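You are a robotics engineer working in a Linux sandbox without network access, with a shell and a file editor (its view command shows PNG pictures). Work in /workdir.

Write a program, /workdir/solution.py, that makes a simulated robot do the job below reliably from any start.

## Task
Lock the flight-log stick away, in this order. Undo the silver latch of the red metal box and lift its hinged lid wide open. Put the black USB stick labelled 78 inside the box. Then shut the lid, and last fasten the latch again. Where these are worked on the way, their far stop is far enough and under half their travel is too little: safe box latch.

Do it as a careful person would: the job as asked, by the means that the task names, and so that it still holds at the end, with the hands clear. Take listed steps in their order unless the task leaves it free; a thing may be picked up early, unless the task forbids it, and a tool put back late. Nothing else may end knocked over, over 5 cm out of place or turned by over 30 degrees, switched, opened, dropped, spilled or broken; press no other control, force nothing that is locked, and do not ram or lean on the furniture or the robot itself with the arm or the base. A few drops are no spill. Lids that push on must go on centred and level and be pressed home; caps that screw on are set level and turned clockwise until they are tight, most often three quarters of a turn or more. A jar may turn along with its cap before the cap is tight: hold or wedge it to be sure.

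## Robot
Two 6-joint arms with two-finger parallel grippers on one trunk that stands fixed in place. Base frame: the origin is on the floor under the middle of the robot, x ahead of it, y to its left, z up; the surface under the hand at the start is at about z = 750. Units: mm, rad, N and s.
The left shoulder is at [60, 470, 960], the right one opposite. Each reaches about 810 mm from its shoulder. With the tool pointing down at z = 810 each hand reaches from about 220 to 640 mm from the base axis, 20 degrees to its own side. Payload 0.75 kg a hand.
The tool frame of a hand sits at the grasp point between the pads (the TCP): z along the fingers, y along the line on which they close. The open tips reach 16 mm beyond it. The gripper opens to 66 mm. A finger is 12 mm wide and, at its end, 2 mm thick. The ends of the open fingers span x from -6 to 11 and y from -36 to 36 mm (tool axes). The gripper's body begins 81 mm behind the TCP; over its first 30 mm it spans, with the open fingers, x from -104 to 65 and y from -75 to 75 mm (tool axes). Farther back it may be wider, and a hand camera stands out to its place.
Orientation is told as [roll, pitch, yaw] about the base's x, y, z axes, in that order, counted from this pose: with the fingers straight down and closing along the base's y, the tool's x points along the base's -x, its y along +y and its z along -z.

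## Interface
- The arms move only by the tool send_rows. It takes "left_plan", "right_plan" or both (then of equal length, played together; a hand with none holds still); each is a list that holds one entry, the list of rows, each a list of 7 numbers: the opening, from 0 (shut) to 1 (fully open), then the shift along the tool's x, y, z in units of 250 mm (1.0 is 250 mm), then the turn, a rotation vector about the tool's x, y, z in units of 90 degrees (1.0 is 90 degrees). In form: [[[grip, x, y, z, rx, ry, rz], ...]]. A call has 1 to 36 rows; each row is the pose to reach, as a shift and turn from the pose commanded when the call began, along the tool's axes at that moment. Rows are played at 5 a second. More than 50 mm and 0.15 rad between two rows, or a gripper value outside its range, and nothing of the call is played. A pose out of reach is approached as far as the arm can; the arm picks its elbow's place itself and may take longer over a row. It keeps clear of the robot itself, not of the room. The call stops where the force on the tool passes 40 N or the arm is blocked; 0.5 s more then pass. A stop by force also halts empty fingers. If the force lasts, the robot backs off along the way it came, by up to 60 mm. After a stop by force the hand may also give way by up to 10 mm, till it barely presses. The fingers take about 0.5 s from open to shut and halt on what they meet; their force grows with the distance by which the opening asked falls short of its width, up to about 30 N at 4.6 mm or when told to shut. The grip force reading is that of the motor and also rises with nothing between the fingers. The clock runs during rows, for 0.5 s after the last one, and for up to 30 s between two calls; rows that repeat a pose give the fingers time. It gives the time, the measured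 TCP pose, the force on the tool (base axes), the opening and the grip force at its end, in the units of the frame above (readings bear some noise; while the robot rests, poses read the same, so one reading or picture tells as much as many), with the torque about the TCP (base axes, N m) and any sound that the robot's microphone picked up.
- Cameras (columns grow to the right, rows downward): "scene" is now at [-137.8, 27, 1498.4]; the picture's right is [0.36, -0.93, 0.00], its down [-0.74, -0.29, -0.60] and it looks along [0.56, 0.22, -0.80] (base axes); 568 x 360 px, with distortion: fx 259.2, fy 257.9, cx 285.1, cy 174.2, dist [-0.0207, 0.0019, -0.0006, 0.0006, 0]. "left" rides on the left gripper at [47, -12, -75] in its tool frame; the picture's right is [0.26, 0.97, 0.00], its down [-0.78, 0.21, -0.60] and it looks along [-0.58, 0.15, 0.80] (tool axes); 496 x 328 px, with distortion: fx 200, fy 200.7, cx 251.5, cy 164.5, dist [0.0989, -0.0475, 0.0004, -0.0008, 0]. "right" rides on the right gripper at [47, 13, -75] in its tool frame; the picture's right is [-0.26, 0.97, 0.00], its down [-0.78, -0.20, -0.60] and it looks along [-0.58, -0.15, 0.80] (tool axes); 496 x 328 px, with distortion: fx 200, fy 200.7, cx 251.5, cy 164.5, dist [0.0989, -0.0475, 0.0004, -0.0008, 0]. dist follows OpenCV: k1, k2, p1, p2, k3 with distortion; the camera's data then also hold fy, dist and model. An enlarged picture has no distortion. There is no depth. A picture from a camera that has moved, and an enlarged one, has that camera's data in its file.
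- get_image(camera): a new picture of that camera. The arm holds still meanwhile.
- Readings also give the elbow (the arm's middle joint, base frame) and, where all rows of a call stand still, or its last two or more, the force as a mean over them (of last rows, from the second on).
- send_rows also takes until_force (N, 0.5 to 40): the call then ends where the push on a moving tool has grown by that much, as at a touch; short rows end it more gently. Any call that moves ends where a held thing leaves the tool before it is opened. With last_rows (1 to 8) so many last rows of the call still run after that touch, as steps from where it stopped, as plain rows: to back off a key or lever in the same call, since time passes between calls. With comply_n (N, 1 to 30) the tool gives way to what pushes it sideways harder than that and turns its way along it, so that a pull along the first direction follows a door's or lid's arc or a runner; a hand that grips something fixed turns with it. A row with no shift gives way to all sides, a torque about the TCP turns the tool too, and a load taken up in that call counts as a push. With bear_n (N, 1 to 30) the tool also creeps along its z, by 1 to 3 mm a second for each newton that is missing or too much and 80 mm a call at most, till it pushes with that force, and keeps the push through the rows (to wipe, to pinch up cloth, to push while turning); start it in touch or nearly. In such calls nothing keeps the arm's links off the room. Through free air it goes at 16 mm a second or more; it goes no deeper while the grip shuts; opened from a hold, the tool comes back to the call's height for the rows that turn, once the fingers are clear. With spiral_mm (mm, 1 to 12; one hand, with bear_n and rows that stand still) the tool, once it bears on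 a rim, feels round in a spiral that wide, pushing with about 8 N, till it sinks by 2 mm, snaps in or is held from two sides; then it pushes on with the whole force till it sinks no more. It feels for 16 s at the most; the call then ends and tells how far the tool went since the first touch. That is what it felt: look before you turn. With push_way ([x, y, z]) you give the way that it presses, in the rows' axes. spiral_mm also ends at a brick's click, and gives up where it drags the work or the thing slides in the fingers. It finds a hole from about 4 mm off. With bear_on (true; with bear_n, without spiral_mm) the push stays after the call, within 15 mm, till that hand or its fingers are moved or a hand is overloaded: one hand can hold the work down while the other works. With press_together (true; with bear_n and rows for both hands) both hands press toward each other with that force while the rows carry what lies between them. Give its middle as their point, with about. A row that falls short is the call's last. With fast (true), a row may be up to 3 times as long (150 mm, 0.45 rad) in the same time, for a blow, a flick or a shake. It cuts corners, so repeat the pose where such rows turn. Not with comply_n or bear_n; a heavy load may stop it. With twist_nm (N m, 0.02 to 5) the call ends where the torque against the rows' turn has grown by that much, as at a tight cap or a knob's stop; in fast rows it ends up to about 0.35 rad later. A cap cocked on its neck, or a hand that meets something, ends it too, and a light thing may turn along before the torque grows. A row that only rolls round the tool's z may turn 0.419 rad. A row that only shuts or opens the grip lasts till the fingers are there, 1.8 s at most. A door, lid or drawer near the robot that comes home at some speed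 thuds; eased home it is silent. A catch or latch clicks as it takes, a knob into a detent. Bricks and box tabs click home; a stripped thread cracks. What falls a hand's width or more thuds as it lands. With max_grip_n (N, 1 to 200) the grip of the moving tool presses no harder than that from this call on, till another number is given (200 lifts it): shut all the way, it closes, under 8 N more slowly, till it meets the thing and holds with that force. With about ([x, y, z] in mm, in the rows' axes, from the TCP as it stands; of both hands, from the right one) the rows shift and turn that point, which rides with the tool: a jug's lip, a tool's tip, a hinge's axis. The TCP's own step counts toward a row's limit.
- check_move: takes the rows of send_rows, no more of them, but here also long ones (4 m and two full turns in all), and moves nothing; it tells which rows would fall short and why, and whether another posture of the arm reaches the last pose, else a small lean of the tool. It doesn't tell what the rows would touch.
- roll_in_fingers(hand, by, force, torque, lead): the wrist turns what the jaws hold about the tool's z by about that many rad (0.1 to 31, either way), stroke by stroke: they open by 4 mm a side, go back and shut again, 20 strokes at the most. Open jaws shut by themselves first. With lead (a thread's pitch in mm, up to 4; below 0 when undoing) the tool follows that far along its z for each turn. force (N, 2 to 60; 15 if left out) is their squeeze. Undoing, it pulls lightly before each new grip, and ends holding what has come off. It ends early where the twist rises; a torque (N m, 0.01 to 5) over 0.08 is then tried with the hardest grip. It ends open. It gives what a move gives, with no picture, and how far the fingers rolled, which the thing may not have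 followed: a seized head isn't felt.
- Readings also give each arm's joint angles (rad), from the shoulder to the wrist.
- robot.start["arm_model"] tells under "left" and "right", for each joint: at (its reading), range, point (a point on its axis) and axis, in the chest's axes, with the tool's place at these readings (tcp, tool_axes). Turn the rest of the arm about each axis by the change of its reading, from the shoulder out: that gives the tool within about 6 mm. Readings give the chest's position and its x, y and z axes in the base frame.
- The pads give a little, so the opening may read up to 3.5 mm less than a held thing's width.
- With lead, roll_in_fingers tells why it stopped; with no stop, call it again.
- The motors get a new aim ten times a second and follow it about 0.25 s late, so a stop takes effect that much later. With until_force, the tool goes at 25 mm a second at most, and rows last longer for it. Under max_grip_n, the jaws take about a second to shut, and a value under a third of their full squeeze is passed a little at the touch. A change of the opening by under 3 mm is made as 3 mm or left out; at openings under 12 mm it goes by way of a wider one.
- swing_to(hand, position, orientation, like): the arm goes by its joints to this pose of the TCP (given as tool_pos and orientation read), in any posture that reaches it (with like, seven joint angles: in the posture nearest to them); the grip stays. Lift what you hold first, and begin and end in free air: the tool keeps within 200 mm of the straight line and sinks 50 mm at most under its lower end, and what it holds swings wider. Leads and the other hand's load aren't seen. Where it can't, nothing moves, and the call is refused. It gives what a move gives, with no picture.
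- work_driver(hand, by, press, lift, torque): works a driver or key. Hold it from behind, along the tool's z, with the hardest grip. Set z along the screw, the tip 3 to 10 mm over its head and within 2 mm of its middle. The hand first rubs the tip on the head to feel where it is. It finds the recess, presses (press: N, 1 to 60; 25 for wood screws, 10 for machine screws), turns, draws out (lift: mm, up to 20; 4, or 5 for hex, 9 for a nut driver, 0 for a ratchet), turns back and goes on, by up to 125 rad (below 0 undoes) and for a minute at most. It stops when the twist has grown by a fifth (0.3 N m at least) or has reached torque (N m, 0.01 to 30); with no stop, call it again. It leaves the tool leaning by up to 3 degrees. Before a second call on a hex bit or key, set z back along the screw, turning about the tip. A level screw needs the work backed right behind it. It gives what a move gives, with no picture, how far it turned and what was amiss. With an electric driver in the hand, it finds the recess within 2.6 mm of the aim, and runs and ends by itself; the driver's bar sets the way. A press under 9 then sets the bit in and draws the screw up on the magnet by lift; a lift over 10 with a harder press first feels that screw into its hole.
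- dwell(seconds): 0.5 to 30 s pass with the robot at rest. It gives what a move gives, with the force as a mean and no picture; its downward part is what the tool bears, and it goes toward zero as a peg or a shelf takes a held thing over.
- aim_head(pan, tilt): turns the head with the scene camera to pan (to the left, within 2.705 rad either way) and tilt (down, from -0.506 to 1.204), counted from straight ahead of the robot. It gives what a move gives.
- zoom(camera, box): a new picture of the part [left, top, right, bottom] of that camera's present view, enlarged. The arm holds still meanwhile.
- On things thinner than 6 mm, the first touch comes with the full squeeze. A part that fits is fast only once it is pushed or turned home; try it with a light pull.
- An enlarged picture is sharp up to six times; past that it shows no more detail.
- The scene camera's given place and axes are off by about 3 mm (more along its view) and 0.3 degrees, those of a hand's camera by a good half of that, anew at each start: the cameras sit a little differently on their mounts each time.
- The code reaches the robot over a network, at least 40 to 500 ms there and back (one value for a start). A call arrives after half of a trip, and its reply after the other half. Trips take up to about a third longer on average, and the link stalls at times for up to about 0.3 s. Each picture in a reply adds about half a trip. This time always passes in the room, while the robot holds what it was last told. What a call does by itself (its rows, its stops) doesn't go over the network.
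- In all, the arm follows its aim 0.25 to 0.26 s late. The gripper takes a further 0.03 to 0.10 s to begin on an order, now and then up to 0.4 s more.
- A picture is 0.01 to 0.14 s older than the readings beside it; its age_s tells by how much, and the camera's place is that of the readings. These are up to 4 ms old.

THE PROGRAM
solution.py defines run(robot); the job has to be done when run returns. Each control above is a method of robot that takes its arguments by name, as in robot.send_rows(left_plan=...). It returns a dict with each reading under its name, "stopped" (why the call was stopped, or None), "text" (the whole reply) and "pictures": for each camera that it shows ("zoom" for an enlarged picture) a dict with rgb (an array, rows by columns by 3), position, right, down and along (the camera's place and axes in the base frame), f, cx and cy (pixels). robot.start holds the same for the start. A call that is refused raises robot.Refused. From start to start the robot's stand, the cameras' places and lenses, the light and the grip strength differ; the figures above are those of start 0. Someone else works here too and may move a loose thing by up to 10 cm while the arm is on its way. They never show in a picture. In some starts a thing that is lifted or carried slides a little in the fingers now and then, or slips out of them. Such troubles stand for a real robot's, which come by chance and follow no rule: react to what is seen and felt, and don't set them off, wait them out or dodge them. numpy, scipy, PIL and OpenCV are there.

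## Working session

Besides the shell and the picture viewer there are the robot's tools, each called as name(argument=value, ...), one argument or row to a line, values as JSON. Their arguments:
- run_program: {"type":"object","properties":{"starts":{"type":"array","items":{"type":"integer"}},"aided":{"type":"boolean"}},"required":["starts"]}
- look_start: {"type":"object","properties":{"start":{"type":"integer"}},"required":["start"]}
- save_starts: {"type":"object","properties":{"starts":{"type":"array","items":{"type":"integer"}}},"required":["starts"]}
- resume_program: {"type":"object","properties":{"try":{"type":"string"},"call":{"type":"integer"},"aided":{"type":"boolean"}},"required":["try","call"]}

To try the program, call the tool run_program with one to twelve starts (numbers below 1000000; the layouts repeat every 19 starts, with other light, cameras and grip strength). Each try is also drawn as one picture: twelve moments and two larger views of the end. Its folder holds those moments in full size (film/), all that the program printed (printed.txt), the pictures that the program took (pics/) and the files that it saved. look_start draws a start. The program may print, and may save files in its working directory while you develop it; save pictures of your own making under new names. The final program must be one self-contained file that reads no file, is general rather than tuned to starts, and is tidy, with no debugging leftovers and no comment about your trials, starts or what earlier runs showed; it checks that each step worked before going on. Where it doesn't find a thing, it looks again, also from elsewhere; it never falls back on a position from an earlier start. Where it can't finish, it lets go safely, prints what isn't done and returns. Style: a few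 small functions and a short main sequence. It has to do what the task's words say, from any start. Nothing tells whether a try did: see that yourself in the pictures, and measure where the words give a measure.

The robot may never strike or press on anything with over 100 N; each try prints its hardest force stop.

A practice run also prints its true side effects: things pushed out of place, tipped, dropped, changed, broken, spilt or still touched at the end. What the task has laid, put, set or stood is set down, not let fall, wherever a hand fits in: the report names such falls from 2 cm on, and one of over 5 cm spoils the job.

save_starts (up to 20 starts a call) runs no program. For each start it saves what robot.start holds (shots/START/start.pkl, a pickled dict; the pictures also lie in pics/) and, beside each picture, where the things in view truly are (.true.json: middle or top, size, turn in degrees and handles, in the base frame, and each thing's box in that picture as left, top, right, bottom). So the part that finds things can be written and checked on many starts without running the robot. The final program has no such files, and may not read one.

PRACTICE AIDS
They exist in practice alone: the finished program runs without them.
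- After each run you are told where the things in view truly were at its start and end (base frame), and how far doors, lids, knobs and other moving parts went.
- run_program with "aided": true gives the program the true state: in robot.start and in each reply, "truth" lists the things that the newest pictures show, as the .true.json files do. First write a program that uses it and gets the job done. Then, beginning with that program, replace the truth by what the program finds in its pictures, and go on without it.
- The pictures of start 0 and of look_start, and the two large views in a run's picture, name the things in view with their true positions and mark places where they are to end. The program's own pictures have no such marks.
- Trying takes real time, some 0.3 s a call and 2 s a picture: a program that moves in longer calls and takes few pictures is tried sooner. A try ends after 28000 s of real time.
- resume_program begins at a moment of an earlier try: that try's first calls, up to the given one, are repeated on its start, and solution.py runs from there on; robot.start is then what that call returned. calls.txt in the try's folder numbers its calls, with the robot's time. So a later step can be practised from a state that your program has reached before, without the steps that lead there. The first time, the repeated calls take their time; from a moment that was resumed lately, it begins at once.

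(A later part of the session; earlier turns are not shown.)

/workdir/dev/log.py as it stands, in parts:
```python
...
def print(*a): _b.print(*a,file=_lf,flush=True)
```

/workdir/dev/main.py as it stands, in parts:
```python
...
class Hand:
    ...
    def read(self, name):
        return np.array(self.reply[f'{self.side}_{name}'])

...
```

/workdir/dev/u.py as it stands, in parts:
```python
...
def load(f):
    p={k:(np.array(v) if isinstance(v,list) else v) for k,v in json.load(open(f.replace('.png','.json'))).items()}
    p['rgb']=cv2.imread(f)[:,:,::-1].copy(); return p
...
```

run_program(
  starts=[2000,2001,2002,2003,2004,2005,2006,2007,2008,2014,2017,2020],
  aided=false,
)

```text
start 2000: the program ran to its end; ended at 433 s after 249 calls; force stops 3, the hardest at 40 N; side effects: none; picture: runs/041_start2000/film.png
truly, at the start (base frame, mm): safe box latch middle [227.0, 80.0, 861.0], turned to 0.0 degrees (shut 0.0, open 90.0); safe box lid middle [318.0, 170.0, 853.0], turned to -0.0 degrees (shut 0.0, open 100.0); usb stick middle [544.0, -155.0, 758.0], turned -4.0 degrees; aisle side propeller middle [551.0, -540.0, 870.0], turned -90.0 degrees; battery safe box middle [309.0, 170.0, 802.0], turned -90.0 degrees; aisle side small motor middle [557.0, -556.0, 857.0], turned to 0.0 degrees (shut 0.0, open 360.0); propeller nut middle [359.0, -53.0, 907.0], turned -90.0 degrees
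truly, at the end (base frame, mm): safe box latch middle [226.0, 79.0, 861.0], turned to -0.0 degrees (shut 0.0, open 90.0); safe box lid middle [318.0, 168.0, 853.0], turned to -0.0 degrees (shut 0.0, open 100.0); aisle side propeller middle [551.0, -540.0, 870.0], turned -90.0 degrees; aisle side small motor middle [557.0, -556.0, 857.0], turned to -0.0 degrees (shut 0.0, open 360.0); microfibre cloth middle [303.0, 598.0, 753.0], its own corners [[189.0, 694.0, 753.0], [204.0, 490.0, 753.0], [410.0, 505.0, 753.0], [394.0, 709.0, 754.0]], 100% lying open; battery safe box middle [309.0, 168.0, 802.0], turned -90.0 degrees
truly, parts that move: safe box latch turns from 0 (shut) to 90 (open) degrees: 0 at the start, 0 to 90 on the way, -0 at the end; safe box lid turns from 0 (shut) to 100 (open) degrees: -0 at the start, -0 to 100 on the way, -0 at the end; aisle side small motor turns from 0 (shut) to 360 (open) degrees: 0 at the start, 0 to 0 on the way, -0 at the end; aisle side heavy motor turns from 0 (shut) to 360 (open) degrees: -0 at the start, -0 to -0 on the way, 0 at the end; outer heavy motor turns from 0 (shut) to 360 (open) degrees: -0 at the start, -0 to -0 on the way, 0 at the end; inner whip aerial turns from 0 (shut) to 75 (open) degrees: -0 at the start, -0 to -0 on the way, -0 at the end; outer whip aerial turns from 0 (shut) to 75 (open) degrees: -0 at the start, -0 to -0 on the way, -0 at the end; inner heavy motor turns from 0 (shut) to 360 (open) degrees: -0 at the start, -0 to -0 on the way, 0 at the end

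start 2001: the program ran to its end; ended at 246 s after 163 calls; force stops 0; side effects: none; picture: runs/041_start2001/film.png
truly, at the start (base frame, mm): safe box latch middle [277.0, 80.0, 861.0], turned to 0.0 degrees (shut 0.0, open 90.0); safe box lid middle [368.0, 170.0, 853.0], turned to -0.0 degrees (shut 0.0, open 100.0); usb stick middle [594.0, -155.0, 758.0], turned -4.0 degrees; propeller nut middle [409.0, -53.0, 907.0], turned -90.0 degrees; aisle side heavy motor middle [409.0, -53.0, 860.0], turned to -0.0 degrees (shut 0.0, open 360.0); battery safe box middle [359.0, 170.0, 802.0], turned -90.0 degrees; blue parts tray middle [545.0, 320.0, 759.0], turned -90.0 degrees
truly, at the end (base frame, mm): safe box latch middle [278.0, 78.0, 861.0], turned to -0.0 degrees (shut 0.0, open 90.0); safe box lid middle [369.0, 168.0, 853.0], turned to -0.0 degrees (shut 0.0, open 100.0); microfibre cloth middle [353.0, 598.0, 753.0], its own corners [[239.0, 694.0, 753.0], [254.0, 490.0, 753.0], [460.0, 505.0, 753.0], [444.0, 709.0, 754.0]], 100% lying open; battery safe box middle [360.0, 168.0, 802.0], turned -90.0 degrees; aisle side propeller middle [601.0, -540.0, 870.0], turned -90.0 degrees
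truly, parts that move: safe box latch turns from 0 (shut) to 90 (open) degrees: 0 at the start, 0 to 90 on the way, -0 at the end; safe box lid turns from 0 (shut) to 100 (open) degrees: -0 at the start, -0 to 100 on the way, -0 at the end; aisle side heavy motor turns from 0 (shut) to 360 (open) degrees: -0 at the start, -0 to -0 on the way, -0 at the end; aisle side small motor turns from 0 (shut) to 360 (open) degrees: 0 at the start, 0 to 0 on the way, 0 at the end; outer heavy motor turns from 0 (shut) to 360 (open) degrees: -0 at the start, -0 to -0 on the way, -0 at the end; inner whip aerial turns from 0 (shut) to 75 (open) degrees: -0 at the start, -0 to -0 on the way, -0 at the end; outer whip aerial turns from 0 (shut) to 75 (open) degrees: -0 at the start, -0 to -0 on the way, -0 at the end; inner heavy motor turns from 0 (shut) to 360 (open) degrees: -0 at the start, -0 to -0 on the way, -0 at the end

start 2002: the program ran to its end; ended at 249 s after 158 calls; force stops 0; side effects: none; picture: runs/041_start2002/film.png
truly, at the start (base frame, mm): safe box latch middle [227.0, 130.0, 861.0], turned to 0.0 degrees (shut 0.0, open 90.0); safe box lid middle [318.0, 220.0, 853.0], turned to -0.0 degrees (shut 0.0, open 100.0); usb stick middle [544.0, -105.0, 758.0], turned -4.0 degrees; aisle side propeller middle [551.0, -490.0, 870.0], turned -90.0 degrees; aisle side small motor middle [557.0, -506.0, 857.0], turned to 0.0 degrees (shut 0.0, open 360.0); battery safe box middle [309.0, 220.0, 802.0], turned -90.0 degrees; propeller nut middle [359.0, -3.0, 907.0], turned -90.0 degrees; aisle side heavy motor middle [359.0, -3.0, 860.0], turned to -0.0 degrees (shut 0.0, open 360.0)
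truly, at the end (base frame, mm): safe box latch middle [229.0, 132.0, 861.0], turned to -0.0 degrees (shut 0.0, open 90.0); safe box lid middle [321.0, 220.0, 853.0], turned to -0.0 degrees (shut 0.0, open 100.0); aisle side propeller middle [551.0, -490.0, 870.0], turned -90.0 degrees; battery safe box middle [312.0, 221.0, 802.0], turned -91.0 degrees; aisle side small motor middle [557.0, -506.0, 857.0], turned to 0.0 degrees (shut 0.0, open 360.0); microfibre cloth middle [303.0, 648.0, 753.0], its own corners [[189.0, 744.0, 753.0], [204.0, 540.0, 753.0], [410.0, 555.0, 753.0], [394.0, 759.0, 754.0]], 100% lying open; blue parts tray middle [495.0, 370.0, 759.0], turned -90.0 degrees
truly, parts that move: safe box latch turns from 0 (shut) to 90 (open) degrees: 0 at the start, 0 to 90 on the way, -0 at the end; safe box lid turns from 0 (shut) to 100 (open) degrees: -0 at the start, -0 to 100 on the way, -0 at the end; aisle side small motor turns from 0 (shut) to 360 (open) degrees: 0 at the start, 0 to 0 on the way, 0 at the end; aisle side heavy motor turns from 0 (shut) to 360 (open) degrees: -0 at the start, -0 to -0 on the way, -0 at the end; outer heavy motor turns from 0 (shut) to 360 (open) degrees: -0 at the start, -0 to -0 on the way, -0 at the end; inner whip aerial turns from 0 (shut) to 75 (open) degrees: -0 at the start, -0 to -0 on the way, -0 at the end; outer whip aerial turns from 0 (shut) to 75 (open) degrees: -0 at the start, -0 to -0 on the way, -0 at the end; inner heavy motor turns from 0 (shut) to 360 (open) degrees: -0 at the start, -0 to -0 on the way, -0 at the end

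start 2003: the program ran to its end; ended at 218 s after 156 calls; force stops 0; side effects: none; picture: runs/041_start2003/film.png
truly, at the start (base frame, mm): safe box latch middle [227.0, 80.0, 861.0], turned to 0.0 degrees (shut 0.0, open 90.0); safe box lid middle [318.0, 170.0, 853.0], turned to -0.0 degrees (shut 0.0, open 100.0); usb stick middle [544.0, -155.0, 758.0], turned -4.0 degrees; battery safe box middle [309.0, 170.0, 802.0], turned -90.0 degrees; propeller nut middle [359.0, -53.0, 907.0], turned -90.0 degrees; aisle side heavy motor middle [359.0, -53.0, 860.0], turned to -0.0 degrees (shut 0.0, open 360.0); aisle side propeller middle [551.0, -540.0, 870.0], turned -90.0 degrees; aisle side small motor middle [557.0, -556.0, 857.0], turned to 0.0 degrees (shut 0.0, open 360.0); yellow parts tray middle [495.0, 180.0, 759.0], turned -90.0 degrees; blue parts tray middle [495.0, 320.0, 759.0], turned -90.0 degrees
truly, at the end (base frame, mm): safe box latch middle [225.0, 79.0, 861.0], turned to -0.0 degrees (shut 0.0, open 90.0); safe box lid middle [316.0, 169.0, 853.0], turned to -0.0 degrees (shut 0.0, open 100.0); microfibre cloth middle [303.0, 598.0, 753.0], its own corners [[189.0, 694.0, 753.0], [204.0, 490.0, 753.0], [410.0, 505.0, 753.0], [394.0, 709.0, 754.0]], 100% lying open; aisle side propeller middle [551.0, -540.0, 870.0], turned -90.0 degrees; battery safe box middle [307.0, 169.0, 802.0], turned -90.0 degrees; aisle side small motor middle [557.0, -556.0, 857.0], turned to 0.0 degrees (shut 0.0, open 360.0); blue parts tray middle [495.0, 320.0, 759.0], turned -90.0 degrees
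truly, parts that move: safe box latch turns from 0 (shut) to 90 (open) degrees: 0 at the start, 0 to 90 on the way, -0 at the end; safe box lid turns from 0 (shut) to 100 (open) degrees: -0 at the start, -0 to 100 on the way, -0 at the end; aisle side heavy motor turns from 0 (shut) to 360 (open) degrees: -0 at the start, -0 to -0 on the way, -0 at the end; aisle side small motor turns from 0 (shut) to 360 (open) degrees: 0 at the start, 0 to 0 on the way, 0 at the end; outer heavy motor turns from 0 (shut) to 360 (open) degrees: -0 at the start, -0 to -0 on the way, -0 at the end; inner whip aerial turns from 0 (shut) to 75 (open) degrees: -0 at the start, -0 to -0 on the way, -0 at the end; outer whip aerial turns from 0 (shut) to 75 (open) degrees: -0 at the start, -0 to -0 on the way, -0 at the end; inner heavy motor turns from 0 (shut) to 360 (open) degrees: -0 at the start, -0 to -0 on the way, -0 at the end

start 2004: the program ran to its end; ended at 232 s after 161 calls; force stops 0; side effects: none; picture: runs/041_start2004/film.png
truly, at the start (base frame, mm): safe box latch middle [227.0, 130.0, 861.0], turned to 0.0 degrees (shut 0.0, open 90.0); safe box lid middle [318.0, 220.0, 853.0], turned to -0.0 degrees (shut 0.0, open 100.0); usb stick middle [544.0, -105.0, 758.0], turned -4.0 degrees; aisle side propeller middle [551.0, -490.0, 870.0], turned -90.0 degrees; aisle side small motor middle [557.0, -506.0, 857.0], turned to 0.0 degrees (shut 0.0, open 360.0); battery safe box middle [309.0, 220.0, 802.0], turned -90.0 degrees; blue parts tray middle [495.0, 370.0, 759.0], turned -90.0 degrees
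truly, at the end (base frame, mm): safe box latch middle [222.0, 130.0, 861.0], turned to -0.0 degrees (shut 0.0, open 90.0); safe box lid middle [313.0, 220.0, 853.0], turned to -0.0 degrees (shut 0.0, open 100.0); aisle side propeller middle [551.0, -490.0, 870.0], turned -90.0 degrees; aisle side small motor middle [557.0, -506.0, 857.0], turned to 0.0 degrees (shut 0.0, open 360.0); battery safe box middle [304.0, 220.0, 802.0], turned -90.0 degrees; microfibre cloth middle [303.0, 648.0, 753.0], its own corners [[189.0, 744.0, 753.0], [204.0, 540.0, 753.0], [410.0, 555.0, 753.0], [394.0, 759.0, 754.0]], 100% lying open
truly, parts that move: safe box latch turns from 0 (shut) to 90 (open) degrees: 0 at the start, 0 to 90 on the way, -0 at the end; safe box lid turns from 0 (shut) to 100 (open) degrees: -0 at the start, -0 to 100 on the way, -0 at the end; aisle side small motor turns from 0 (shut) to 360 (open) degrees: 0 at the start, 0 to 0 on the way, 0 at the end; aisle side heavy motor turns from 0 (shut) to 360 (open) degrees: -0 at the start, -0 to -0 on the way, -0 at the end; outer heavy motor turns from 0 (shut) to 360 (open) degrees: -0 at the start, -0 to -0 on the way, -0 at the end; inner whip aerial turns from 0 (shut) to 75 (open) degrees: -0 at the start, -0 to -0 on the way, -0 at the end; outer whip aerial turns from 0 (shut) to 75 (open) degrees: -0 at the start, -0 to -0 on the way, -0 at the end; inner heavy motor turns from 0 (shut) to 360 (open) degrees: -0 at the start, -0 to -0 on the way, -0 at the end

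start 2005: the program ran to its end; ended at 241 s after 164 calls; force stops 0; side effects: none; picture: runs/041_start2005/film.png
truly, at the start (base frame, mm): safe box latch middle [227.0, 80.0, 861.0], turned to 0.0 degrees (shut 0.0, open 90.0); safe box lid middle [318.0, 170.0, 853.0], turned to -0.0 degrees (shut 0.0, open 100.0); usb stick middle [544.0, -156.0, 758.0], turned -4.0 degrees; propeller nut middle [359.0, -53.0, 907.0], turned -90.0 degrees; aisle side heavy motor middle [359.0, -53.0, 860.0], turned to -0.0 degrees (shut 0.0, open 360.0); battery safe box middle [310.0, 170.0, 802.0], turned -90.0 degrees; frame standoff middle [481.0, 284.0, 755.0], turned -89.0 degrees; yellow parts tray middle [495.0, 180.0, 759.0], turned -90.0 degrees; frame standoff middle [479.0, 292.0, 755.0], turned -85.0 degrees; frame standoff middle [487.0, 304.0, 755.0], turned -66.0 degrees; blue parts tray middle [495.0, 320.0, 759.0], turned -90.0 degrees
truly, at the end (base frame, mm): safe box latch middle [213.0, 77.0, 861.0], turned to -0.0 degrees (shut 0.0, open 90.0); safe box lid middle [302.0, 169.0, 853.0], turned to -0.0 degrees (shut 0.0, open 100.0); aisle side propeller middle [551.0, -540.0, 870.0], turned -90.0 degrees; microfibre cloth middle [303.0, 598.0, 753.0], its own corners [[189.0, 694.0, 753.0], [204.0, 490.0, 753.0], [410.0, 505.0, 753.0], [394.0, 709.0, 754.0]], 100% lying open; aisle side small motor middle [557.0, -556.0, 857.0], turned to 0.0 degrees (shut 0.0, open 360.0); battery safe box middle [293.0, 169.0, 802.0], turned -89.0 degrees
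truly, parts that move: safe box latch turns from 0 (shut) to 90 (open) degrees: 0 at the start, 0 to 90 on the way, -0 at the end; safe box lid turns from 0 (shut) to 100 (open) degrees: -0 at the start, -0 to 100 on the way, -0 at the end; aisle side heavy motor turns from 0 (shut) to 360 (open) degrees: -0 at the start, -0 to -0 on the way, 0 at the end; aisle side small motor turns from 0 (shut) to 360 (open) degrees: 0 at the start, 0 to 0 on the way, 0 at the end; outer heavy motor turns from 0 (shut) to 360 (open) degrees: -0 at the start, -0 to -0 on the way, 0 at the end; inner whip aerial turns from 0 (shut) to 75 (open) degrees: -0 at the start, -0 to -0 on the way, -0 at the end; outer whip aerial turns from 0 (shut) to 75 (open) degrees: -0 at the start, -0 to -0 on the way, -0 at the end; inner heavy motor turns from 0 (shut) to 360 (open) degrees: -0 at the start, -0 to -0 on the way, 0 at the end

start 2006: the program ran to its end; ended at 264 s after 162 calls; force stops 0; side effects: none; picture: runs/041_start2006/film.png
truly, at the start (base frame, mm): safe box latch middle [227.0, 130.0, 861.0], turned to 0.0 degrees (shut 0.0, open 90.0); safe box lid middle [318.0, 220.0, 853.0], turned to -0.0 degrees (shut 0.0, open 100.0); usb stick middle [544.0, -105.0, 758.0], turned -4.0 degrees; aisle side propeller middle [551.0, -490.0, 870.0], turned -90.0 degrees; aisle side small motor middle [557.0, -506.0, 857.0], turned to 0.0 degrees (shut 0.0, open 360.0); battery safe box middle [309.0, 220.0, 802.0], turned -90.0 degrees
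truly, at the end (base frame, mm): safe box latch middle [221.0, 129.0, 861.0], turned to -0.0 degrees (shut 0.0, open 90.0); safe box lid middle [311.0, 220.0, 853.0], turned to -0.0 degrees (shut 0.0, open 100.0); aisle side propeller middle [551.0, -490.0, 870.0], turned -90.0 degrees; battery safe box middle [302.0, 220.0, 802.0], turned -90.0 degrees; aisle side small motor middle [557.0, -506.0, 857.0], turned to 0.0 degrees (shut 0.0, open 360.0); microfibre cloth middle [303.0, 648.0, 753.0], its own corners [[189.0, 744.0, 753.0], [204.0, 540.0, 753.0], [410.0, 555.0, 753.0], [394.0, 759.0, 754.0]], 100% lying open; blue parts tray middle [495.0, 370.0, 759.0], turned -90.0 degrees
truly, parts that move: safe box latch turns from 0 (shut) to 90 (open) degrees: 0 at the start, 0 to 90 on the way, -0 at the end; safe box lid turns from 0 (shut) to 100 (open) degrees: -0 at the start, -0 to 100 on the way, -0 at the end; aisle side small motor turns from 0 (shut) to 360 (open) degrees: 0 at the start, 0 to 0 on the way, 0 at the end; aisle side heavy motor turns from 0 (shut) to 360 (open) degrees: -0 at the start, -0 to -0 on the way, -0 at the end; outer heavy motor turns from 0 (shut) to 360 (open) degrees: -0 at the start, -0 to -0 on the way, -0 at the end; inner whip aerial turns from 0 (shut) to 75 (open) degrees: -0 at the start, -0 to -0 on the way, -0 at the end; outer whip aerial turns from 0 (shut) to 75 (open) degrees: -0 at the start, -0 to -0 on the way, -0 at the end; inner heavy motor turns from 0 (shut) to 360 (open) degrees: -0 at the start, -0 to -0 on the way, -0 at the end

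start 2007: the program ran to its end; ended at 257 s after 163 calls; force stops 0; side effects: none; picture: runs/041_start2007/film.png
truly, at the start (base frame, mm): safe box latch middle [227.0, 80.0, 861.0], turned to 0.0 degrees (shut 0.0, open 90.0); safe box lid middle [318.0, 170.0, 853.0], turned to -0.0 degrees (shut 0.0, open 100.0); usb stick middle [544.0, -155.0, 758.0], turned -4.0 degrees; battery safe box middle [309.0, 170.0, 802.0], turned -90.0 degrees; propeller nut middle [359.0, -53.0, 907.0], turned -90.0 degrees; aisle side propeller middle [551.0, -540.0, 870.0], turned -90.0 degrees; aisle side small motor middle [557.0, -556.0, 857.0], turned to 0.0 degrees (shut 0.0, open 360.0); blue parts tray middle [495.0, 320.0, 759.0], turned -90.0 degrees; yellow parts tray middle [495.0, 180.0, 759.0], turned -90.0 degrees; aisle side heavy motor middle [359.0, -53.0, 860.0], turned to -0.0 degrees (shut 0.0, open 360.0)
truly, at the end (base frame, mm): safe box latch middle [227.0, 77.0, 861.0], turned to -0.0 degrees (shut 0.0, open 90.0); safe box lid middle [318.0, 168.0, 853.0], turned to -0.0 degrees (shut 0.0, open 100.0); aisle side propeller middle [551.0, -540.0, 870.0], turned -90.0 degrees; aisle side small motor middle [557.0, -556.0, 857.0], turned to 0.0 degrees (shut 0.0, open 360.0); microfibre cloth middle [303.0, 598.0, 753.0], its own corners [[189.0, 694.0, 753.0], [204.0, 490.0, 753.0], [410.0, 505.0, 753.0], [394.0, 709.0, 754.0]], 100% lying open; battery safe box middle [309.0, 168.0, 802.0], turned -90.0 degrees; blue parts tray middle [495.0, 320.0, 759.0], turned -90.0 degrees
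truly, parts that move: safe box latch turns from 0 (shut) to 90 (open) degrees: 0 at the start, 0 to 90 on the way, -0 at the end; safe box lid turns from 0 (shut) to 100 (open) degrees: -0 at the start, -0 to 100 on the way, -0 at the end; aisle side small motor turns from 0 (shut) to 360 (open) degrees: 0 at the start, 0 to 0 on the way, 0 at the end; aisle side heavy motor turns from 0 (shut) to 360 (open) degrees: -0 at the start, -0 to -0 on the way, -0 at the end; outer heavy motor turns from 0 (shut) to 360 (open) degrees: -0 at the start, -0 to -0 on the way, -0 at the end; inner whip aerial turns from 0 (shut) to 75 (open) degrees: -0 at the start, -0 to -0 on the way, -0 at the end; outer whip aerial turns from 0 (shut) to 75 (open) degrees: -0 at the start, -0 to -0 on the way, -0 at the end; inner heavy motor turns from 0 (shut) to 360 (open) degrees: -0 at the start, -0 to -0 on the way, -0 at the end

start 2008: the program ran to its end; ended at 235 s after 162 calls; force stops 0; side effects: none; picture: runs/041_start2008/film.png
truly, at the start (base frame, mm): safe box latch middle [227.0, 130.0, 861.0], turned to 0.0 degrees (shut 0.0, open 90.0); safe box lid middle [318.0, 220.0, 853.0], turned to -0.0 degrees (shut 0.0, open 100.0); usb stick middle [544.0, -105.0, 758.0], turned -4.0 degrees; battery safe box middle [309.0, 220.0, 802.0], turned -90.0 degrees; propeller nut middle [359.0, -3.0, 907.0], turned -90.0 degrees; aisle side propeller middle [551.0, -490.0, 870.0], turned -90.0 degrees; aisle side small motor middle [557.0, -506.0, 857.0], turned to 0.0 degrees (shut 0.0, open 360.0); aisle side heavy motor middle [359.0, -3.0, 860.0], turned to -0.0 degrees (shut 0.0, open 360.0); yellow parts tray middle [495.0, 230.0,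 759.0], turned -90.0 degrees; blue parts tray middle [495.0, 370.0, 759.0], turned -90.0 degrees
truly, at the end (base frame, mm): safe box latch middle [227.0, 129.0, 861.0], turned to -0.0 degrees (shut 0.0, open 90.0); safe box lid middle [318.0, 218.0, 853.0], turned to -0.0 degrees (shut 0.0, open 100.0); aisle side propeller middle [551.0, -490.0, 870.0], turned -90.0 degrees; aisle side small motor middle [557.0, -506.0, 857.0], turned to 0.0 degrees (shut 0.0, open 360.0); battery safe box middle [309.0, 219.0, 802.0], turned -91.0 degrees; microfibre cloth middle [303.0, 648.0, 753.0], its own corners [[189.0, 744.0, 753.0], [204.0, 540.0, 753.0], [410.0, 555.0, 753.0], [394.0, 759.0, 754.0]], 100% lying open; blue parts tray middle [495.0, 370.0, 759.0], turned -90.0 degrees
truly, parts that move: safe box latch turns from 0 (shut) to 90 (open) degrees: 0 at the start, 0 to 90 on the way, -0 at the end; safe box lid turns from 0 (shut) to 100 (open) degrees: -0 at the start, -0 to 100 on the way, -0 at the end; aisle side small motor turns from 0 (shut) to 360 (open) degrees: 0 at the start, 0 to 0 on the way, 0 at the end; aisle side heavy motor turns from 0 (shut) to 360 (open) degrees: -0 at the start, -0 to -0 on the way, -0 at the end; outer heavy motor turns from 0 (shut) to 360 (open) degrees: -0 at the start, -0 to -0 on the way, -0 at the end; inner whip aerial turns from 0 (shut) to 75 (open) degrees: -0 at the start, -0 to -0 on the way, -0 at the end; outer whip aerial turns from 0 (shut) to 75 (open) degrees: -0 at the start, -0 to -0 on the way, -0 at the end; inner heavy motor turns from 0 (shut) to 360 (open) degrees: -0 at the start, -0 to -0 on the way, -0 at the end

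start 2014: the program ran to its end; ended at 275 s after 166 calls; force stops 0; side effects: none; picture: runs/041_start2014/film.png
truly, at the start (base frame, mm): safe box latch middle [277.0, 80.0, 861.0], turned to 0.0 degrees (shut 0.0, open 90.0); safe box lid middle [368.0, 170.0, 853.0], turned to -0.0 degrees (shut 0.0, open 100.0); usb stick middle [594.0, -155.0, 758.0], turned -4.0 degrees; propeller nut middle [409.0, -53.0, 907.0], turned -90.0 degrees; aisle side heavy motor middle [409.0, -53.0, 860.0], turned to -0.0 degrees (shut 0.0, open 360.0); battery safe box middle [359.0, 170.0, 802.0], turned -90.0 degrees; yellow parts tray middle [545.0, 180.0, 759.0], turned -90.0 degrees
truly, at the end (base frame, mm): safe box latch middle [283.0, 80.0, 861.0], turned to -0.0 degrees (shut 0.0, open 90.0); safe box lid middle [375.0, 169.0, 853.0], turned to -0.0 degrees (shut 0.0, open 100.0); microfibre cloth middle [353.0, 598.0, 753.0], its own corners [[239.0, 694.0, 753.0], [254.0, 490.0, 753.0], [460.0, 505.0, 753.0], [444.0, 709.0, 754.0]], 100% lying open; battery safe box middle [366.0, 169.0, 802.0], turned -90.0 degrees; aisle side propeller middle [601.0, -540.0, 870.0], turned -90.0 degrees; aisle side small motor middle [607.0, -556.0, 857.0], turned to 0.0 degrees (shut 0.0, open 360.0)
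truly, parts that move: safe box latch turns from 0 (shut) to 90 (open) degrees: 0 at the start, 0 to 90 on the way, -0 at the end; safe box lid turns from 0 (shut) to 100 (open) degrees: -0 at the start, -0 to 100 on the way, -0 at the end; aisle side heavy motor turns from 0 (shut) to 360 (open) degrees: -0 at the start, -0 to -0 on the way, -0 at the end; aisle side small motor turns from 0 (shut) to 360 (open) degrees: 0 at the start, 0 to 0 on the way, 0 at the end; outer heavy motor turns from 0 (shut) to 360 (open) degrees: -0 at the start, -0 to -0 on the way, -0 at the end; inner whip aerial turns from 0 (shut) to 75 (open) degrees: -0 at the start, -0 to -0 on the way, -0 at the end; outer whip aerial turns from 0 (shut) to 75 (open) degrees: -0 at the start, -0 to -0 on the way, -0 at the end; inner heavy motor turns from 0 (shut) to 360 (open) degrees: -0 at the start, -0 to -0 on the way, -0 at the end

start 2017: the program ran to its end; ended at 233 s after 159 calls; force stops 0; side effects: none; picture: runs/041_start2017/film.png
truly, at the start (base frame, mm): safe box latch middle [277.0, 80.0, 861.0], turned to 0.0 degrees (shut 0.0, open 90.0); safe box lid middle [368.0, 170.0, 853.0], turned to -0.0 degrees (shut 0.0, open 100.0); usb stick middle [594.0, -155.0, 758.0], turned -4.0 degrees; battery safe box middle [359.0, 170.0, 802.0], turned -90.0 degrees; aisle side propeller middle [601.0, -540.0, 870.0], turned -90.0 degrees; propeller nut middle [409.0, -53.0, 907.0], turned -90.0 degrees; aisle side small motor middle [607.0, -556.0, 857.0], turned to 0.0 degrees (shut 0.0, open 360.0)
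truly, at the end (base frame, mm): safe box latch middle [278.0, 76.0, 861.0], turned to -0.0 degrees (shut 0.0, open 90.0); safe box lid middle [368.0, 167.0, 853.0], turned to -0.0 degrees (shut 0.0, open 100.0); microfibre cloth middle [353.0, 598.0, 753.0], its own corners [[239.0, 694.0, 753.0], [254.0, 490.0, 753.0], [460.0, 505.0, 753.0], [444.0, 709.0, 754.0]], 100% lying open; battery safe box middle [360.0, 167.0, 802.0], turned -89.0 degrees; aisle side propeller middle [601.0, -540.0, 870.0], turned -90.0 degrees; aisle side small motor middle [607.0, -556.0, 857.0], turned to 0.0 degrees (shut 0.0, open 360.0)
truly, parts that move: safe box latch turns from 0 (shut) to 90 (open) degrees: 0 at the start, 0 to 90 on the way, -0 at the end; safe box lid turns from 0 (shut) to 100 (open) degrees: -0 at the start, -0 to 100 on the way, -0 at the end; aisle side small motor turns from 0 (shut) to 360 (open) degrees: 0 at the start, 0 to 0 on the way, 0 at the end; aisle side heavy motor turns from 0 (shut) to 360 (open) degrees: -0 at the start, -0 to -0 on the way, -0 at the end; outer heavy motor turns from 0 (shut) to 360 (open) degrees: -0 at the start, -0 to -0 on the way, -0 at the end; inner whip aerial turns from 0 (shut) to 75 (open) degrees: -0 at the start, -0 to -0 on the way, -0 at the end; outer whip aerial turns from 0 (shut) to 75 (open) degrees: -0 at the start, -0 to -0 on the way, -0 at the end; inner heavy motor turns from 0 (shut) to 360 (open) degrees: -0 at the start, -0 to -0 on the way, -0 at the end

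start 2020: the program ran to its end; ended at 265 s after 184 calls; force stops 0; side effects: none; picture: runs/041_start2020/film.png
truly, at the start (base frame, mm): safe box latch middle [277.0, 80.0, 861.0], turned to 0.0 degrees (shut 0.0, open 90.0); safe box lid middle [368.0, 170.0, 853.0], turned to -0.0 degrees (shut 0.0, open 100.0); usb stick middle [594.0, -155.0, 758.0], turned -4.0 degrees; propeller nut middle [409.0, -53.0, 907.0], turned -90.0 degrees; aisle side heavy motor middle [409.0, -53.0, 860.0], turned to -0.0 degrees (shut 0.0, open 360.0); battery safe box middle [359.0, 170.0, 802.0], turned -90.0 degrees
truly, at the end (base frame, mm): safe box latch middle [276.0, 76.0, 861.0], turned to -0.0 degrees (shut 0.0, open 90.0); safe box lid middle [366.0, 167.0, 853.0], turned to -0.0 degrees (shut 0.0, open 100.0); microfibre cloth middle [353.0, 598.0, 753.0], its own corners [[239.0, 694.0, 753.0], [254.0, 490.0, 753.0], [460.0, 505.0, 753.0], [444.0, 709.0, 754.0]], 100% lying open; battery safe box middle [357.0, 167.0, 802.0], turned -89.0 degrees; aisle side propeller middle [601.0, -540.0, 870.0], turned -90.0 degrees; aisle side small motor middle [607.0, -556.0, 857.0], turned to 0.0 degrees (shut 0.0, open 360.0)
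truly, parts that move: safe box latch turns from 0 (shut) to 90 (open) degrees: 0 at the start, 0 to 90 on the way, -0 at the end; safe box lid turns from 0 (shut) to 100 (open) degrees: -0 at the start, -0 to 100 on the way, -0 at the end; aisle side heavy motor turns from 0 (shut) to 360 (open) degrees: -0 at the start, -0 to -0 on the way, -0 at the end; aisle side small motor turns from 0 (shut) to 360 (open) degrees: 0 at the start, 0 to 0 on the way, 0 at the end; outer heavy motor turns from 0 (shut) to 360 (open) degrees: -0 at the start, -0 to -0 on the way, -0 at the end; inner whip aerial turns from 0 (shut) to 75 (open) degrees: -0 at the start, -0 to -0 on the way, -0 at the end; outer whip aerial turns from 0 (shut) to 75 (open) degrees: -0 at the start, -0 to -0 on the way, -0 at the end; inner heavy motor turns from 0 (shut) to 360 (open) degrees: -0 at the start, -0 to -0 on the way, -0 at the end
```

```bash
cd /workdir; python3 - <<'E'
import glob,json,cv2,numpy as np,os
ims=[]
for d in sorted(glob.glob('runs/041_*')):
    zs=[f for f in sorted(glob.glob(d+'/pics/*_zoom.json'))]
    js=[json.load(open(f)) for f in zs]
    c=[f for f,j in zip(zs,js) if 1000<j['f']<1400]
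    im=cv2.resize(cv2.imread(c[-1][:-5]+'.png'),(426,270))
    cv2.putText(im,d[-4:]+' '+os.path.basename(c[-1])[:3],(5,18),0,0.6,(0,255,0),2); ims.append(im)
    print(d[-4:],len(c),'searches; printed:',repr(open(d+'/printed.txt').read()),end=' | ')
cv2.imwrite('/tmp/m.png',np.vstack([np.hstack(ims[i:i+4]) for i in (0,4,8)]))
E
```

```text
2000 4 searches; printed: '' | 2001 2 searches; printed: '' | 2002 2 searches; printed: '' | 2003 2 searches; printed: '' | 2004 2 searches; printed: '' | 2005 2 searches; printed: '' | 2006 2 searches; printed: '' | 2007 2 searches; printed: '' | 2008 2 searches; printed: '' | 2014 2 searches; printed: '' | 2017 2 searches; printed: '' | 2020 3 searches; printed: '' | 
```

View /tmp/m.png

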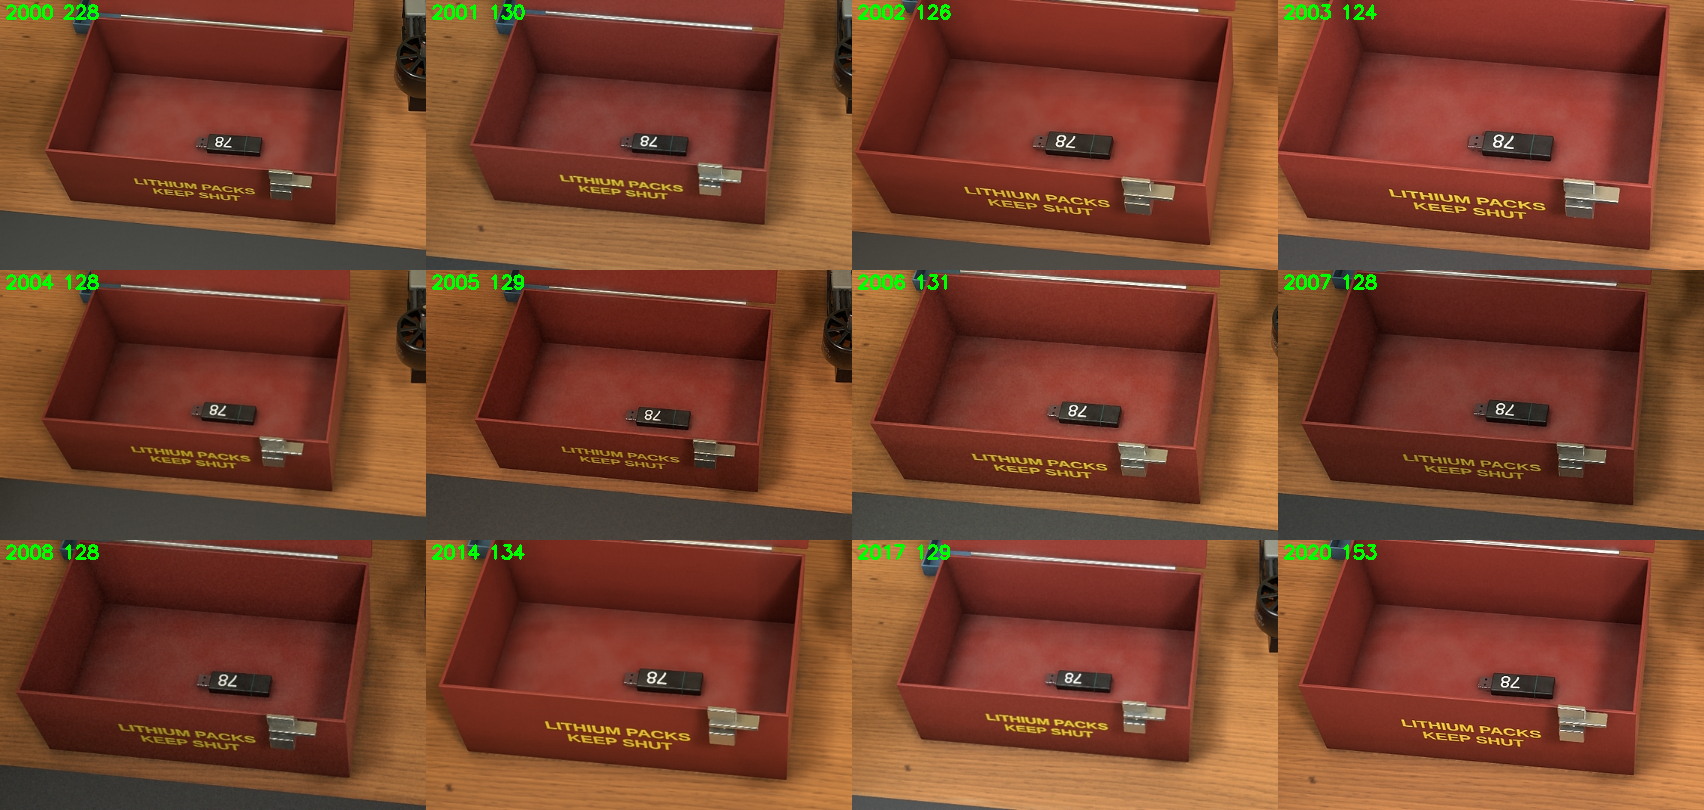

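```bash
cd /workdir; python3 - <<'E'
import glob,json,cv2,numpy as np,os
rows=[]
for s in ('2000','2020'):
    d='runs/041_start'+s
    zs=sorted(glob.glob(d+'/pics/*_zoom.json')); c=[f for f in zs if 1000<json.load(open(f))['f']<1400][:-1]
    ims=[]
    for f in c:
        im=cv2.imread(f[:-5]+'.png'); im=cv2.resize(im,(568,360)); cv2.putText(im,s+' '+os.path.basename(f)[:3],(5,18),0,0.6,(0,255,0),2); ims.append(im)
    if s=='2020':
        sc=sorted(glob.glob('runs/041_start2000/pics/*_scene.png')); a,b=cv2.imread(sc[1]),cv2.imread(sc[-1])
        im=cv2.resize(cv2.addWeighted(a,.5,b,.5,0)[20:210,190:490],(568,360),interpolation=cv2.INTER_CUBIC); cv2.putText(im,'2000 first+last',(5,18),0,0.6,(0,255,0),2); ims.append(im)
    rows.append(np.hstack(ims[:3]))
cv2.imwrite('/tmp/m.png',np.vstack(rows))
# drone displacement in every final try: the green ball in the first and last scene picture
for d in sorted(glob.glob('runs/041_*')):
    sc=sorted(glob.glob(d+'/pics/*_scene.png')); P=[]
    for f in (sc[1],sc[-1]):
        j=json.load(open(f[:-4]+'.json')); im=cv2.imread(f).astype(np.float32)
        R=np.c_[j['right'],j['down'],j['along']]; o=np.array(j['position'])
        P.append((im,j,R,o))
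    (a,j,R,o),(b,*_)=P
    s=int(d[-4:])%19; box=(370,170) if s in(0,3,6) else (320,220) if s in (1,4,7,9,11,13) else (320,170)
    X=np.array([box[0]+168,box[1]-425,1077.]); q=(X-o)@R; u,v=int(j['cx']+j['f']*q[0]/q[2]),int(j['cy']+j['f']*q[1]/q[2])
    g=lambda im:cv2.resize(im,None,fx=4,fy=4,interpolation=cv2.INTER_CUBIC)
    t=g(a[v-10:v+10,u-10:u+10]); w=g(b[v-30:v+30,u-30:u+30])
    _,sc_,_,loc=cv2.minMaxLoc(cv2.matchTemplate(w,t,cv2.TM_CCOEFF_NORMED)); px=(np.array(loc)-80)/4
    def lv(p):
        r=R@np.array([(p[0]-j['cx'])/j['f'],(p[1]-j['cy'])/j['f'],1]); return o+r*(1077-o[2])/r[2]
    print(d[-4:],'%.2f'%sc_,(lv(px+(u,v))-lv((u,v)))[:2].round(),end=' | ')
E
```

```text
2000 0.93 [3. 6.] | 2001 0.99 [0. 0.] | 2002 1.00 [0. 0.] | 2003 1.00 [0. 0.] | 2004 0.99 [0. 0.] | 2005 0.99 [0. 0.] | 2006 0.98 [0. 0.] | 2007 0.98 [0. 0.] | 2008 0.99 [0. 0.] | 2014 1.00 [0. 0.] | 2017 0.99 [0. 0.] | 2020 0.99 [0. 0.] | 
```

View /tmp/m.png

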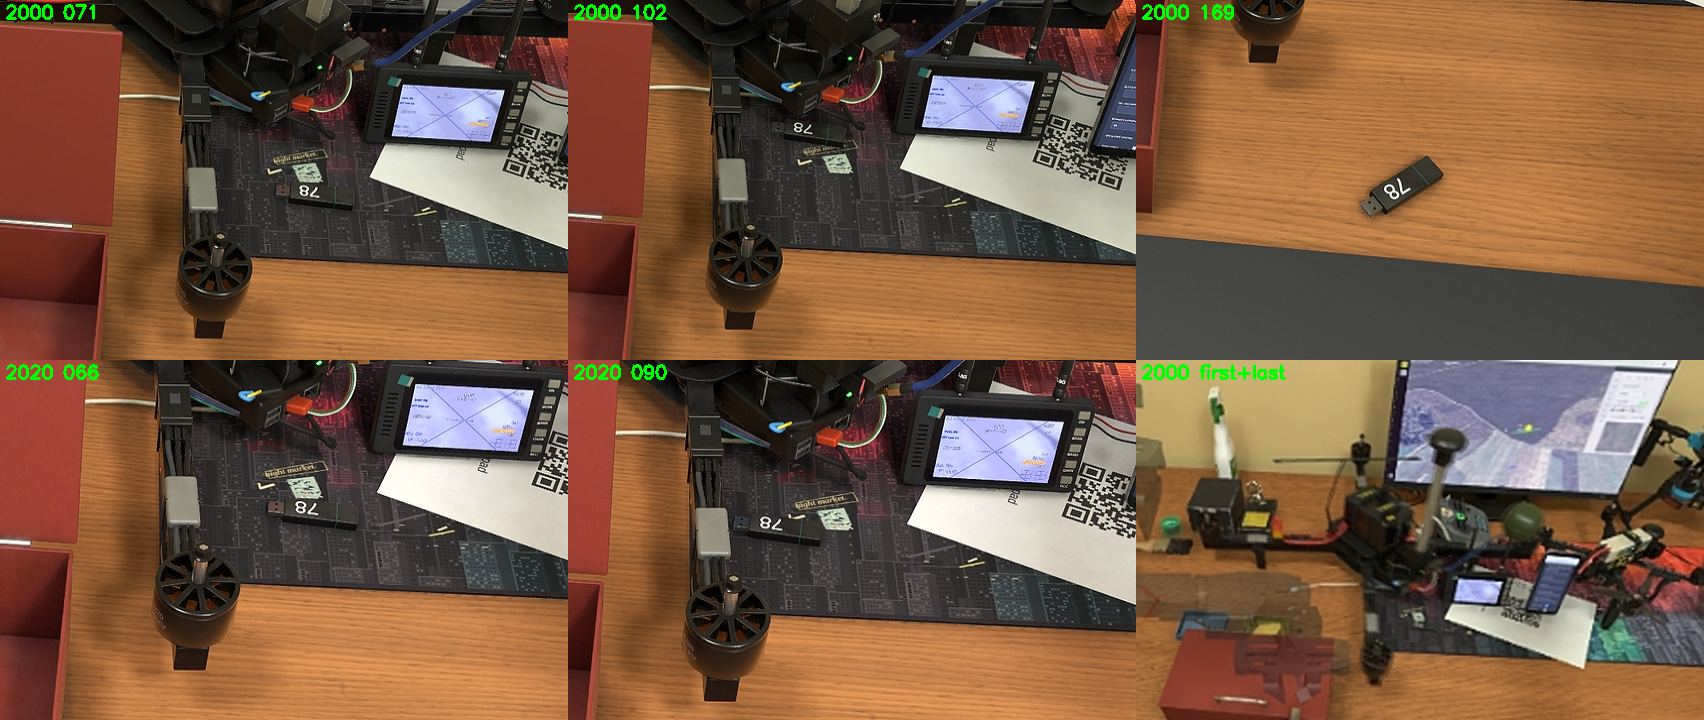

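```bash
cd /workdir; awk '$1>=86 && $1<=142{printf "%s:%s:%s ",$1,$2,substr($4,1,4)}' runs/041_start2000/calls.txt; echo; echo; awk '$1>=70 && $1<=110{printf "%s:%s:%s ",$1,$2,substr($4,1,4)}' runs/040_start115/calls.txt; echo; ls runs/041_start2000/film runs/041_start2000/pics | grep -E '^(1[3-6][0-9]_.*png|[01][0-9]_)' | tr '\n' ' '
```

```text
86:147.3:zoom 87:155.7:send 88:159.1:send 89:160.3:send 90:160.7:get_ 91:161.2:zoom 92:162.9:send 93:164.2:send 94:164.6:get_ 95:165.2:zoom 96:166.9:send 97:167.4:get_ 98:168.0:zoom 99:169.9:send 100:172.4:send 101:174.1:send 102:175.8:send 103:177.6:send 104:181.1:send 105:183.0:send 106:184.4:send 107:185.8:send 108:187.1:send 109:188.4:send 110:192.1:send 111:193.4:send 112:195.5:send 113:201.6:send 114:202.9:send 115:203.4:get_ 116:204.0:zoom 117:206.1:send 118:207.4:send 119:208.7:send 120:209.2:get_ 121:209.8:zoom 122:211.5:send 123:211.9:get_ 124:212.4:zoom 125:214.1:send 126:215.8:send 127:217.9:send 128:219.8:send 129:221.1:send 130:223.1:send 131:224.4:send 132:226.3:send 133:227.9:send 134:229.5:send 135:231.4:send 136:232.8:send 137:238.7:send 138:240.4:send 139:243.9:send 140:244.5:get_ 141:245.1:zoom 142:247.4:aim_ 

70:120.8:send 71:123.4:send 72:125.4:send 73:129.8:send 74:131.7:send 75:133.1:send 76:136.7:send 77:138.1:send 78:140.3:send 79:146.7:send 80:148.1:send 81:148.6:get_ 82:149.3:zoom 83:151.0:send 84:152.5:send 85:153.0:get_ 86:153.7:zoom 87:155.5:send 88:156.8:send 89:158.2:send 90:158.7:get_ 91:159.4:zoom 92:161.6:send 93:163.0:send 94:164.5:send 95:166.1:send 96:168.3:send 97:170.4:send 98:172.4:send 99:173.8:send 100:175.8:send 101:177.2:send 102:179.2:send 103:181.4:send 104:183.0:send 105:184.9:send 106:191.2:send 107:193.1:send 108:196.7:send 109:197.2:get_ 110:197.9:zoom 
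00_0s.png 01_31s.png 02_48s.png 03_80s.png 04_106s.png 05_147s.png 06_184s.png 07_244s.png 08_325s.png 09_383s.png 10_388s.png 11_433s.png 139_left.png 140_zoom.png 145_left.png 146_zoom.png 148_left.png 149_zoom.png 168_scene.png 169_zoom.png 
```

```bash
cd /workdir; cat > solution.py <<'E'
def run(robot):
    print(' | '.join(l for l in robot.start['text'].split('\n') if any(k in l for k in ('stop','force','width','tool_pos','heard','reach'))))
E
```

```text
(no output)
```

resume_program(
  try="041_start2000",
  call=126,
)

```text
start 2000: the program ran to its end; ended at 216 s after 0 calls; force stops 3, the hardest at 40 N; side effects: usb stick is still touched; picture: runs/042_start2000/film.png
truly, at the start (base frame, mm): safe box latch middle [227.0, 80.0, 861.0], turned to 0.0 degrees (shut 0.0, open 90.0); safe box lid middle [318.0, 170.0, 853.0], turned to -0.0 degrees (shut 0.0, open 100.0); usb stick middle [544.0, -155.0, 758.0], turned -4.0 degrees; aisle side propeller middle [551.0, -540.0, 870.0], turned -90.0 degrees; battery safe box middle [309.0, 170.0, 802.0], turned -90.0 degrees; aisle side small motor middle [557.0, -556.0, 857.0], turned to 0.0 degrees (shut 0.0, open 360.0); propeller nut middle [359.0, -53.0, 907.0], turned -90.0 degrees
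truly, at the end (base frame, mm): safe box latch middle [222.0, 74.0, 861.0], turned to 90.0 degrees (shut 0.0, open 90.0); safe box lid middle [426.0, 170.0, 938.0], turned to 100.0 degrees (shut 0.0, open 100.0); usb stick middle [270.0, -167.0, 804.0], turned 39.0 degrees; aisle side heavy motor middle [363.0, -46.0, 860.0], turned to 0.0 degrees (shut 0.0, open 360.0); propeller nut middle [363.0, -46.0, 907.0], turned -90.0 degrees; battery safe box middle [309.0, 170.0, 802.0], turned -90.0 degrees; video receiver middle [639.0, -278.0, 793.0], turned -90.0 degrees; outer whip aerial middle [662.0, -243.0, 877.0], turned to -0.0 degrees (shut 0.0, open 75.0); marker sheet middle [617.0, -387.0, 753.0], its own corners [[577.0, -210.0, 753.0], [463.0, -484.0, 753.0], [657.0, -565.0, 753.0], [771.0, -290.0, 753.0]], 100% lying open; inner whip aerial middle [662.0, -319.0, 875.0], turned to -0.0 degrees (shut 0.0, open 75.0); phone middle [631.0, -426.0, 828.0], turned -93.0 degrees; yellow parts tray middle [495.0, 180.0, 759.0], turned -90.0 degrees; heavy drone middle [724.0, -20.0, 952.0], turned -90.0 degrees
truly, parts that move: safe box latch turns from 0 (shut) to 90 (open) degrees: 0 at the start, 0 to 90 on the way, 90 at the end; safe box lid turns from 0 (shut) to 100 (open) degrees: -0 at the start, -0 to 100 on the way, 100 at the end; aisle side small motor turns from 0 (shut) to 360 (open) degrees: 0 at the start, 0 to 0 on the way, -0 at the end; aisle side heavy motor turns from 0 (shut) to 360 (open) degrees: -0 at the start, -0 to -0 on the way, 0 at the end; outer heavy motor turns from 0 (shut) to 360 (open) degrees: -0 at the start, -0 to -0 on the way, -0 at the end; inner whip aerial turns from 0 (shut) to 75 (open) degrees: -0 at the start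, -0 to -0 on the way, -0 at the end; outer whip aerial turns from 0 (shut) to 75 (open) degrees: -0 at the start, -0 to -0 on the way, -0 at the end; inner heavy motor turns from 0 (shut) to 360 (open) degrees: -0 at the start, -0 to -0 on the way, 0 at the end
left_tool_pos: [199.3, -82.2, 898.1] | left_wrist_force: [1.7, -17.1, -6.4] | left_gripper_width: 65.9 | left_grasp_force: 0.0 | right_tool_pos: [286.6, -191.1, 822.4] | right_wrist_force: [4.9, 2.5, -5.9] | right_gripper_width: 19.9 | right_grasp_force: 12.5 | stops so far: 3, the hardest at 40 N
```

```bash
cd /workdir; cp dev/main_v8.py solution.py; md5sum solution.py; cmp solution.py runs/041_start2020/solution.py && echo same as tested
```

```text
f36dd396b9747f4dd2993139caeac3b4  solution.py
same as tested
```

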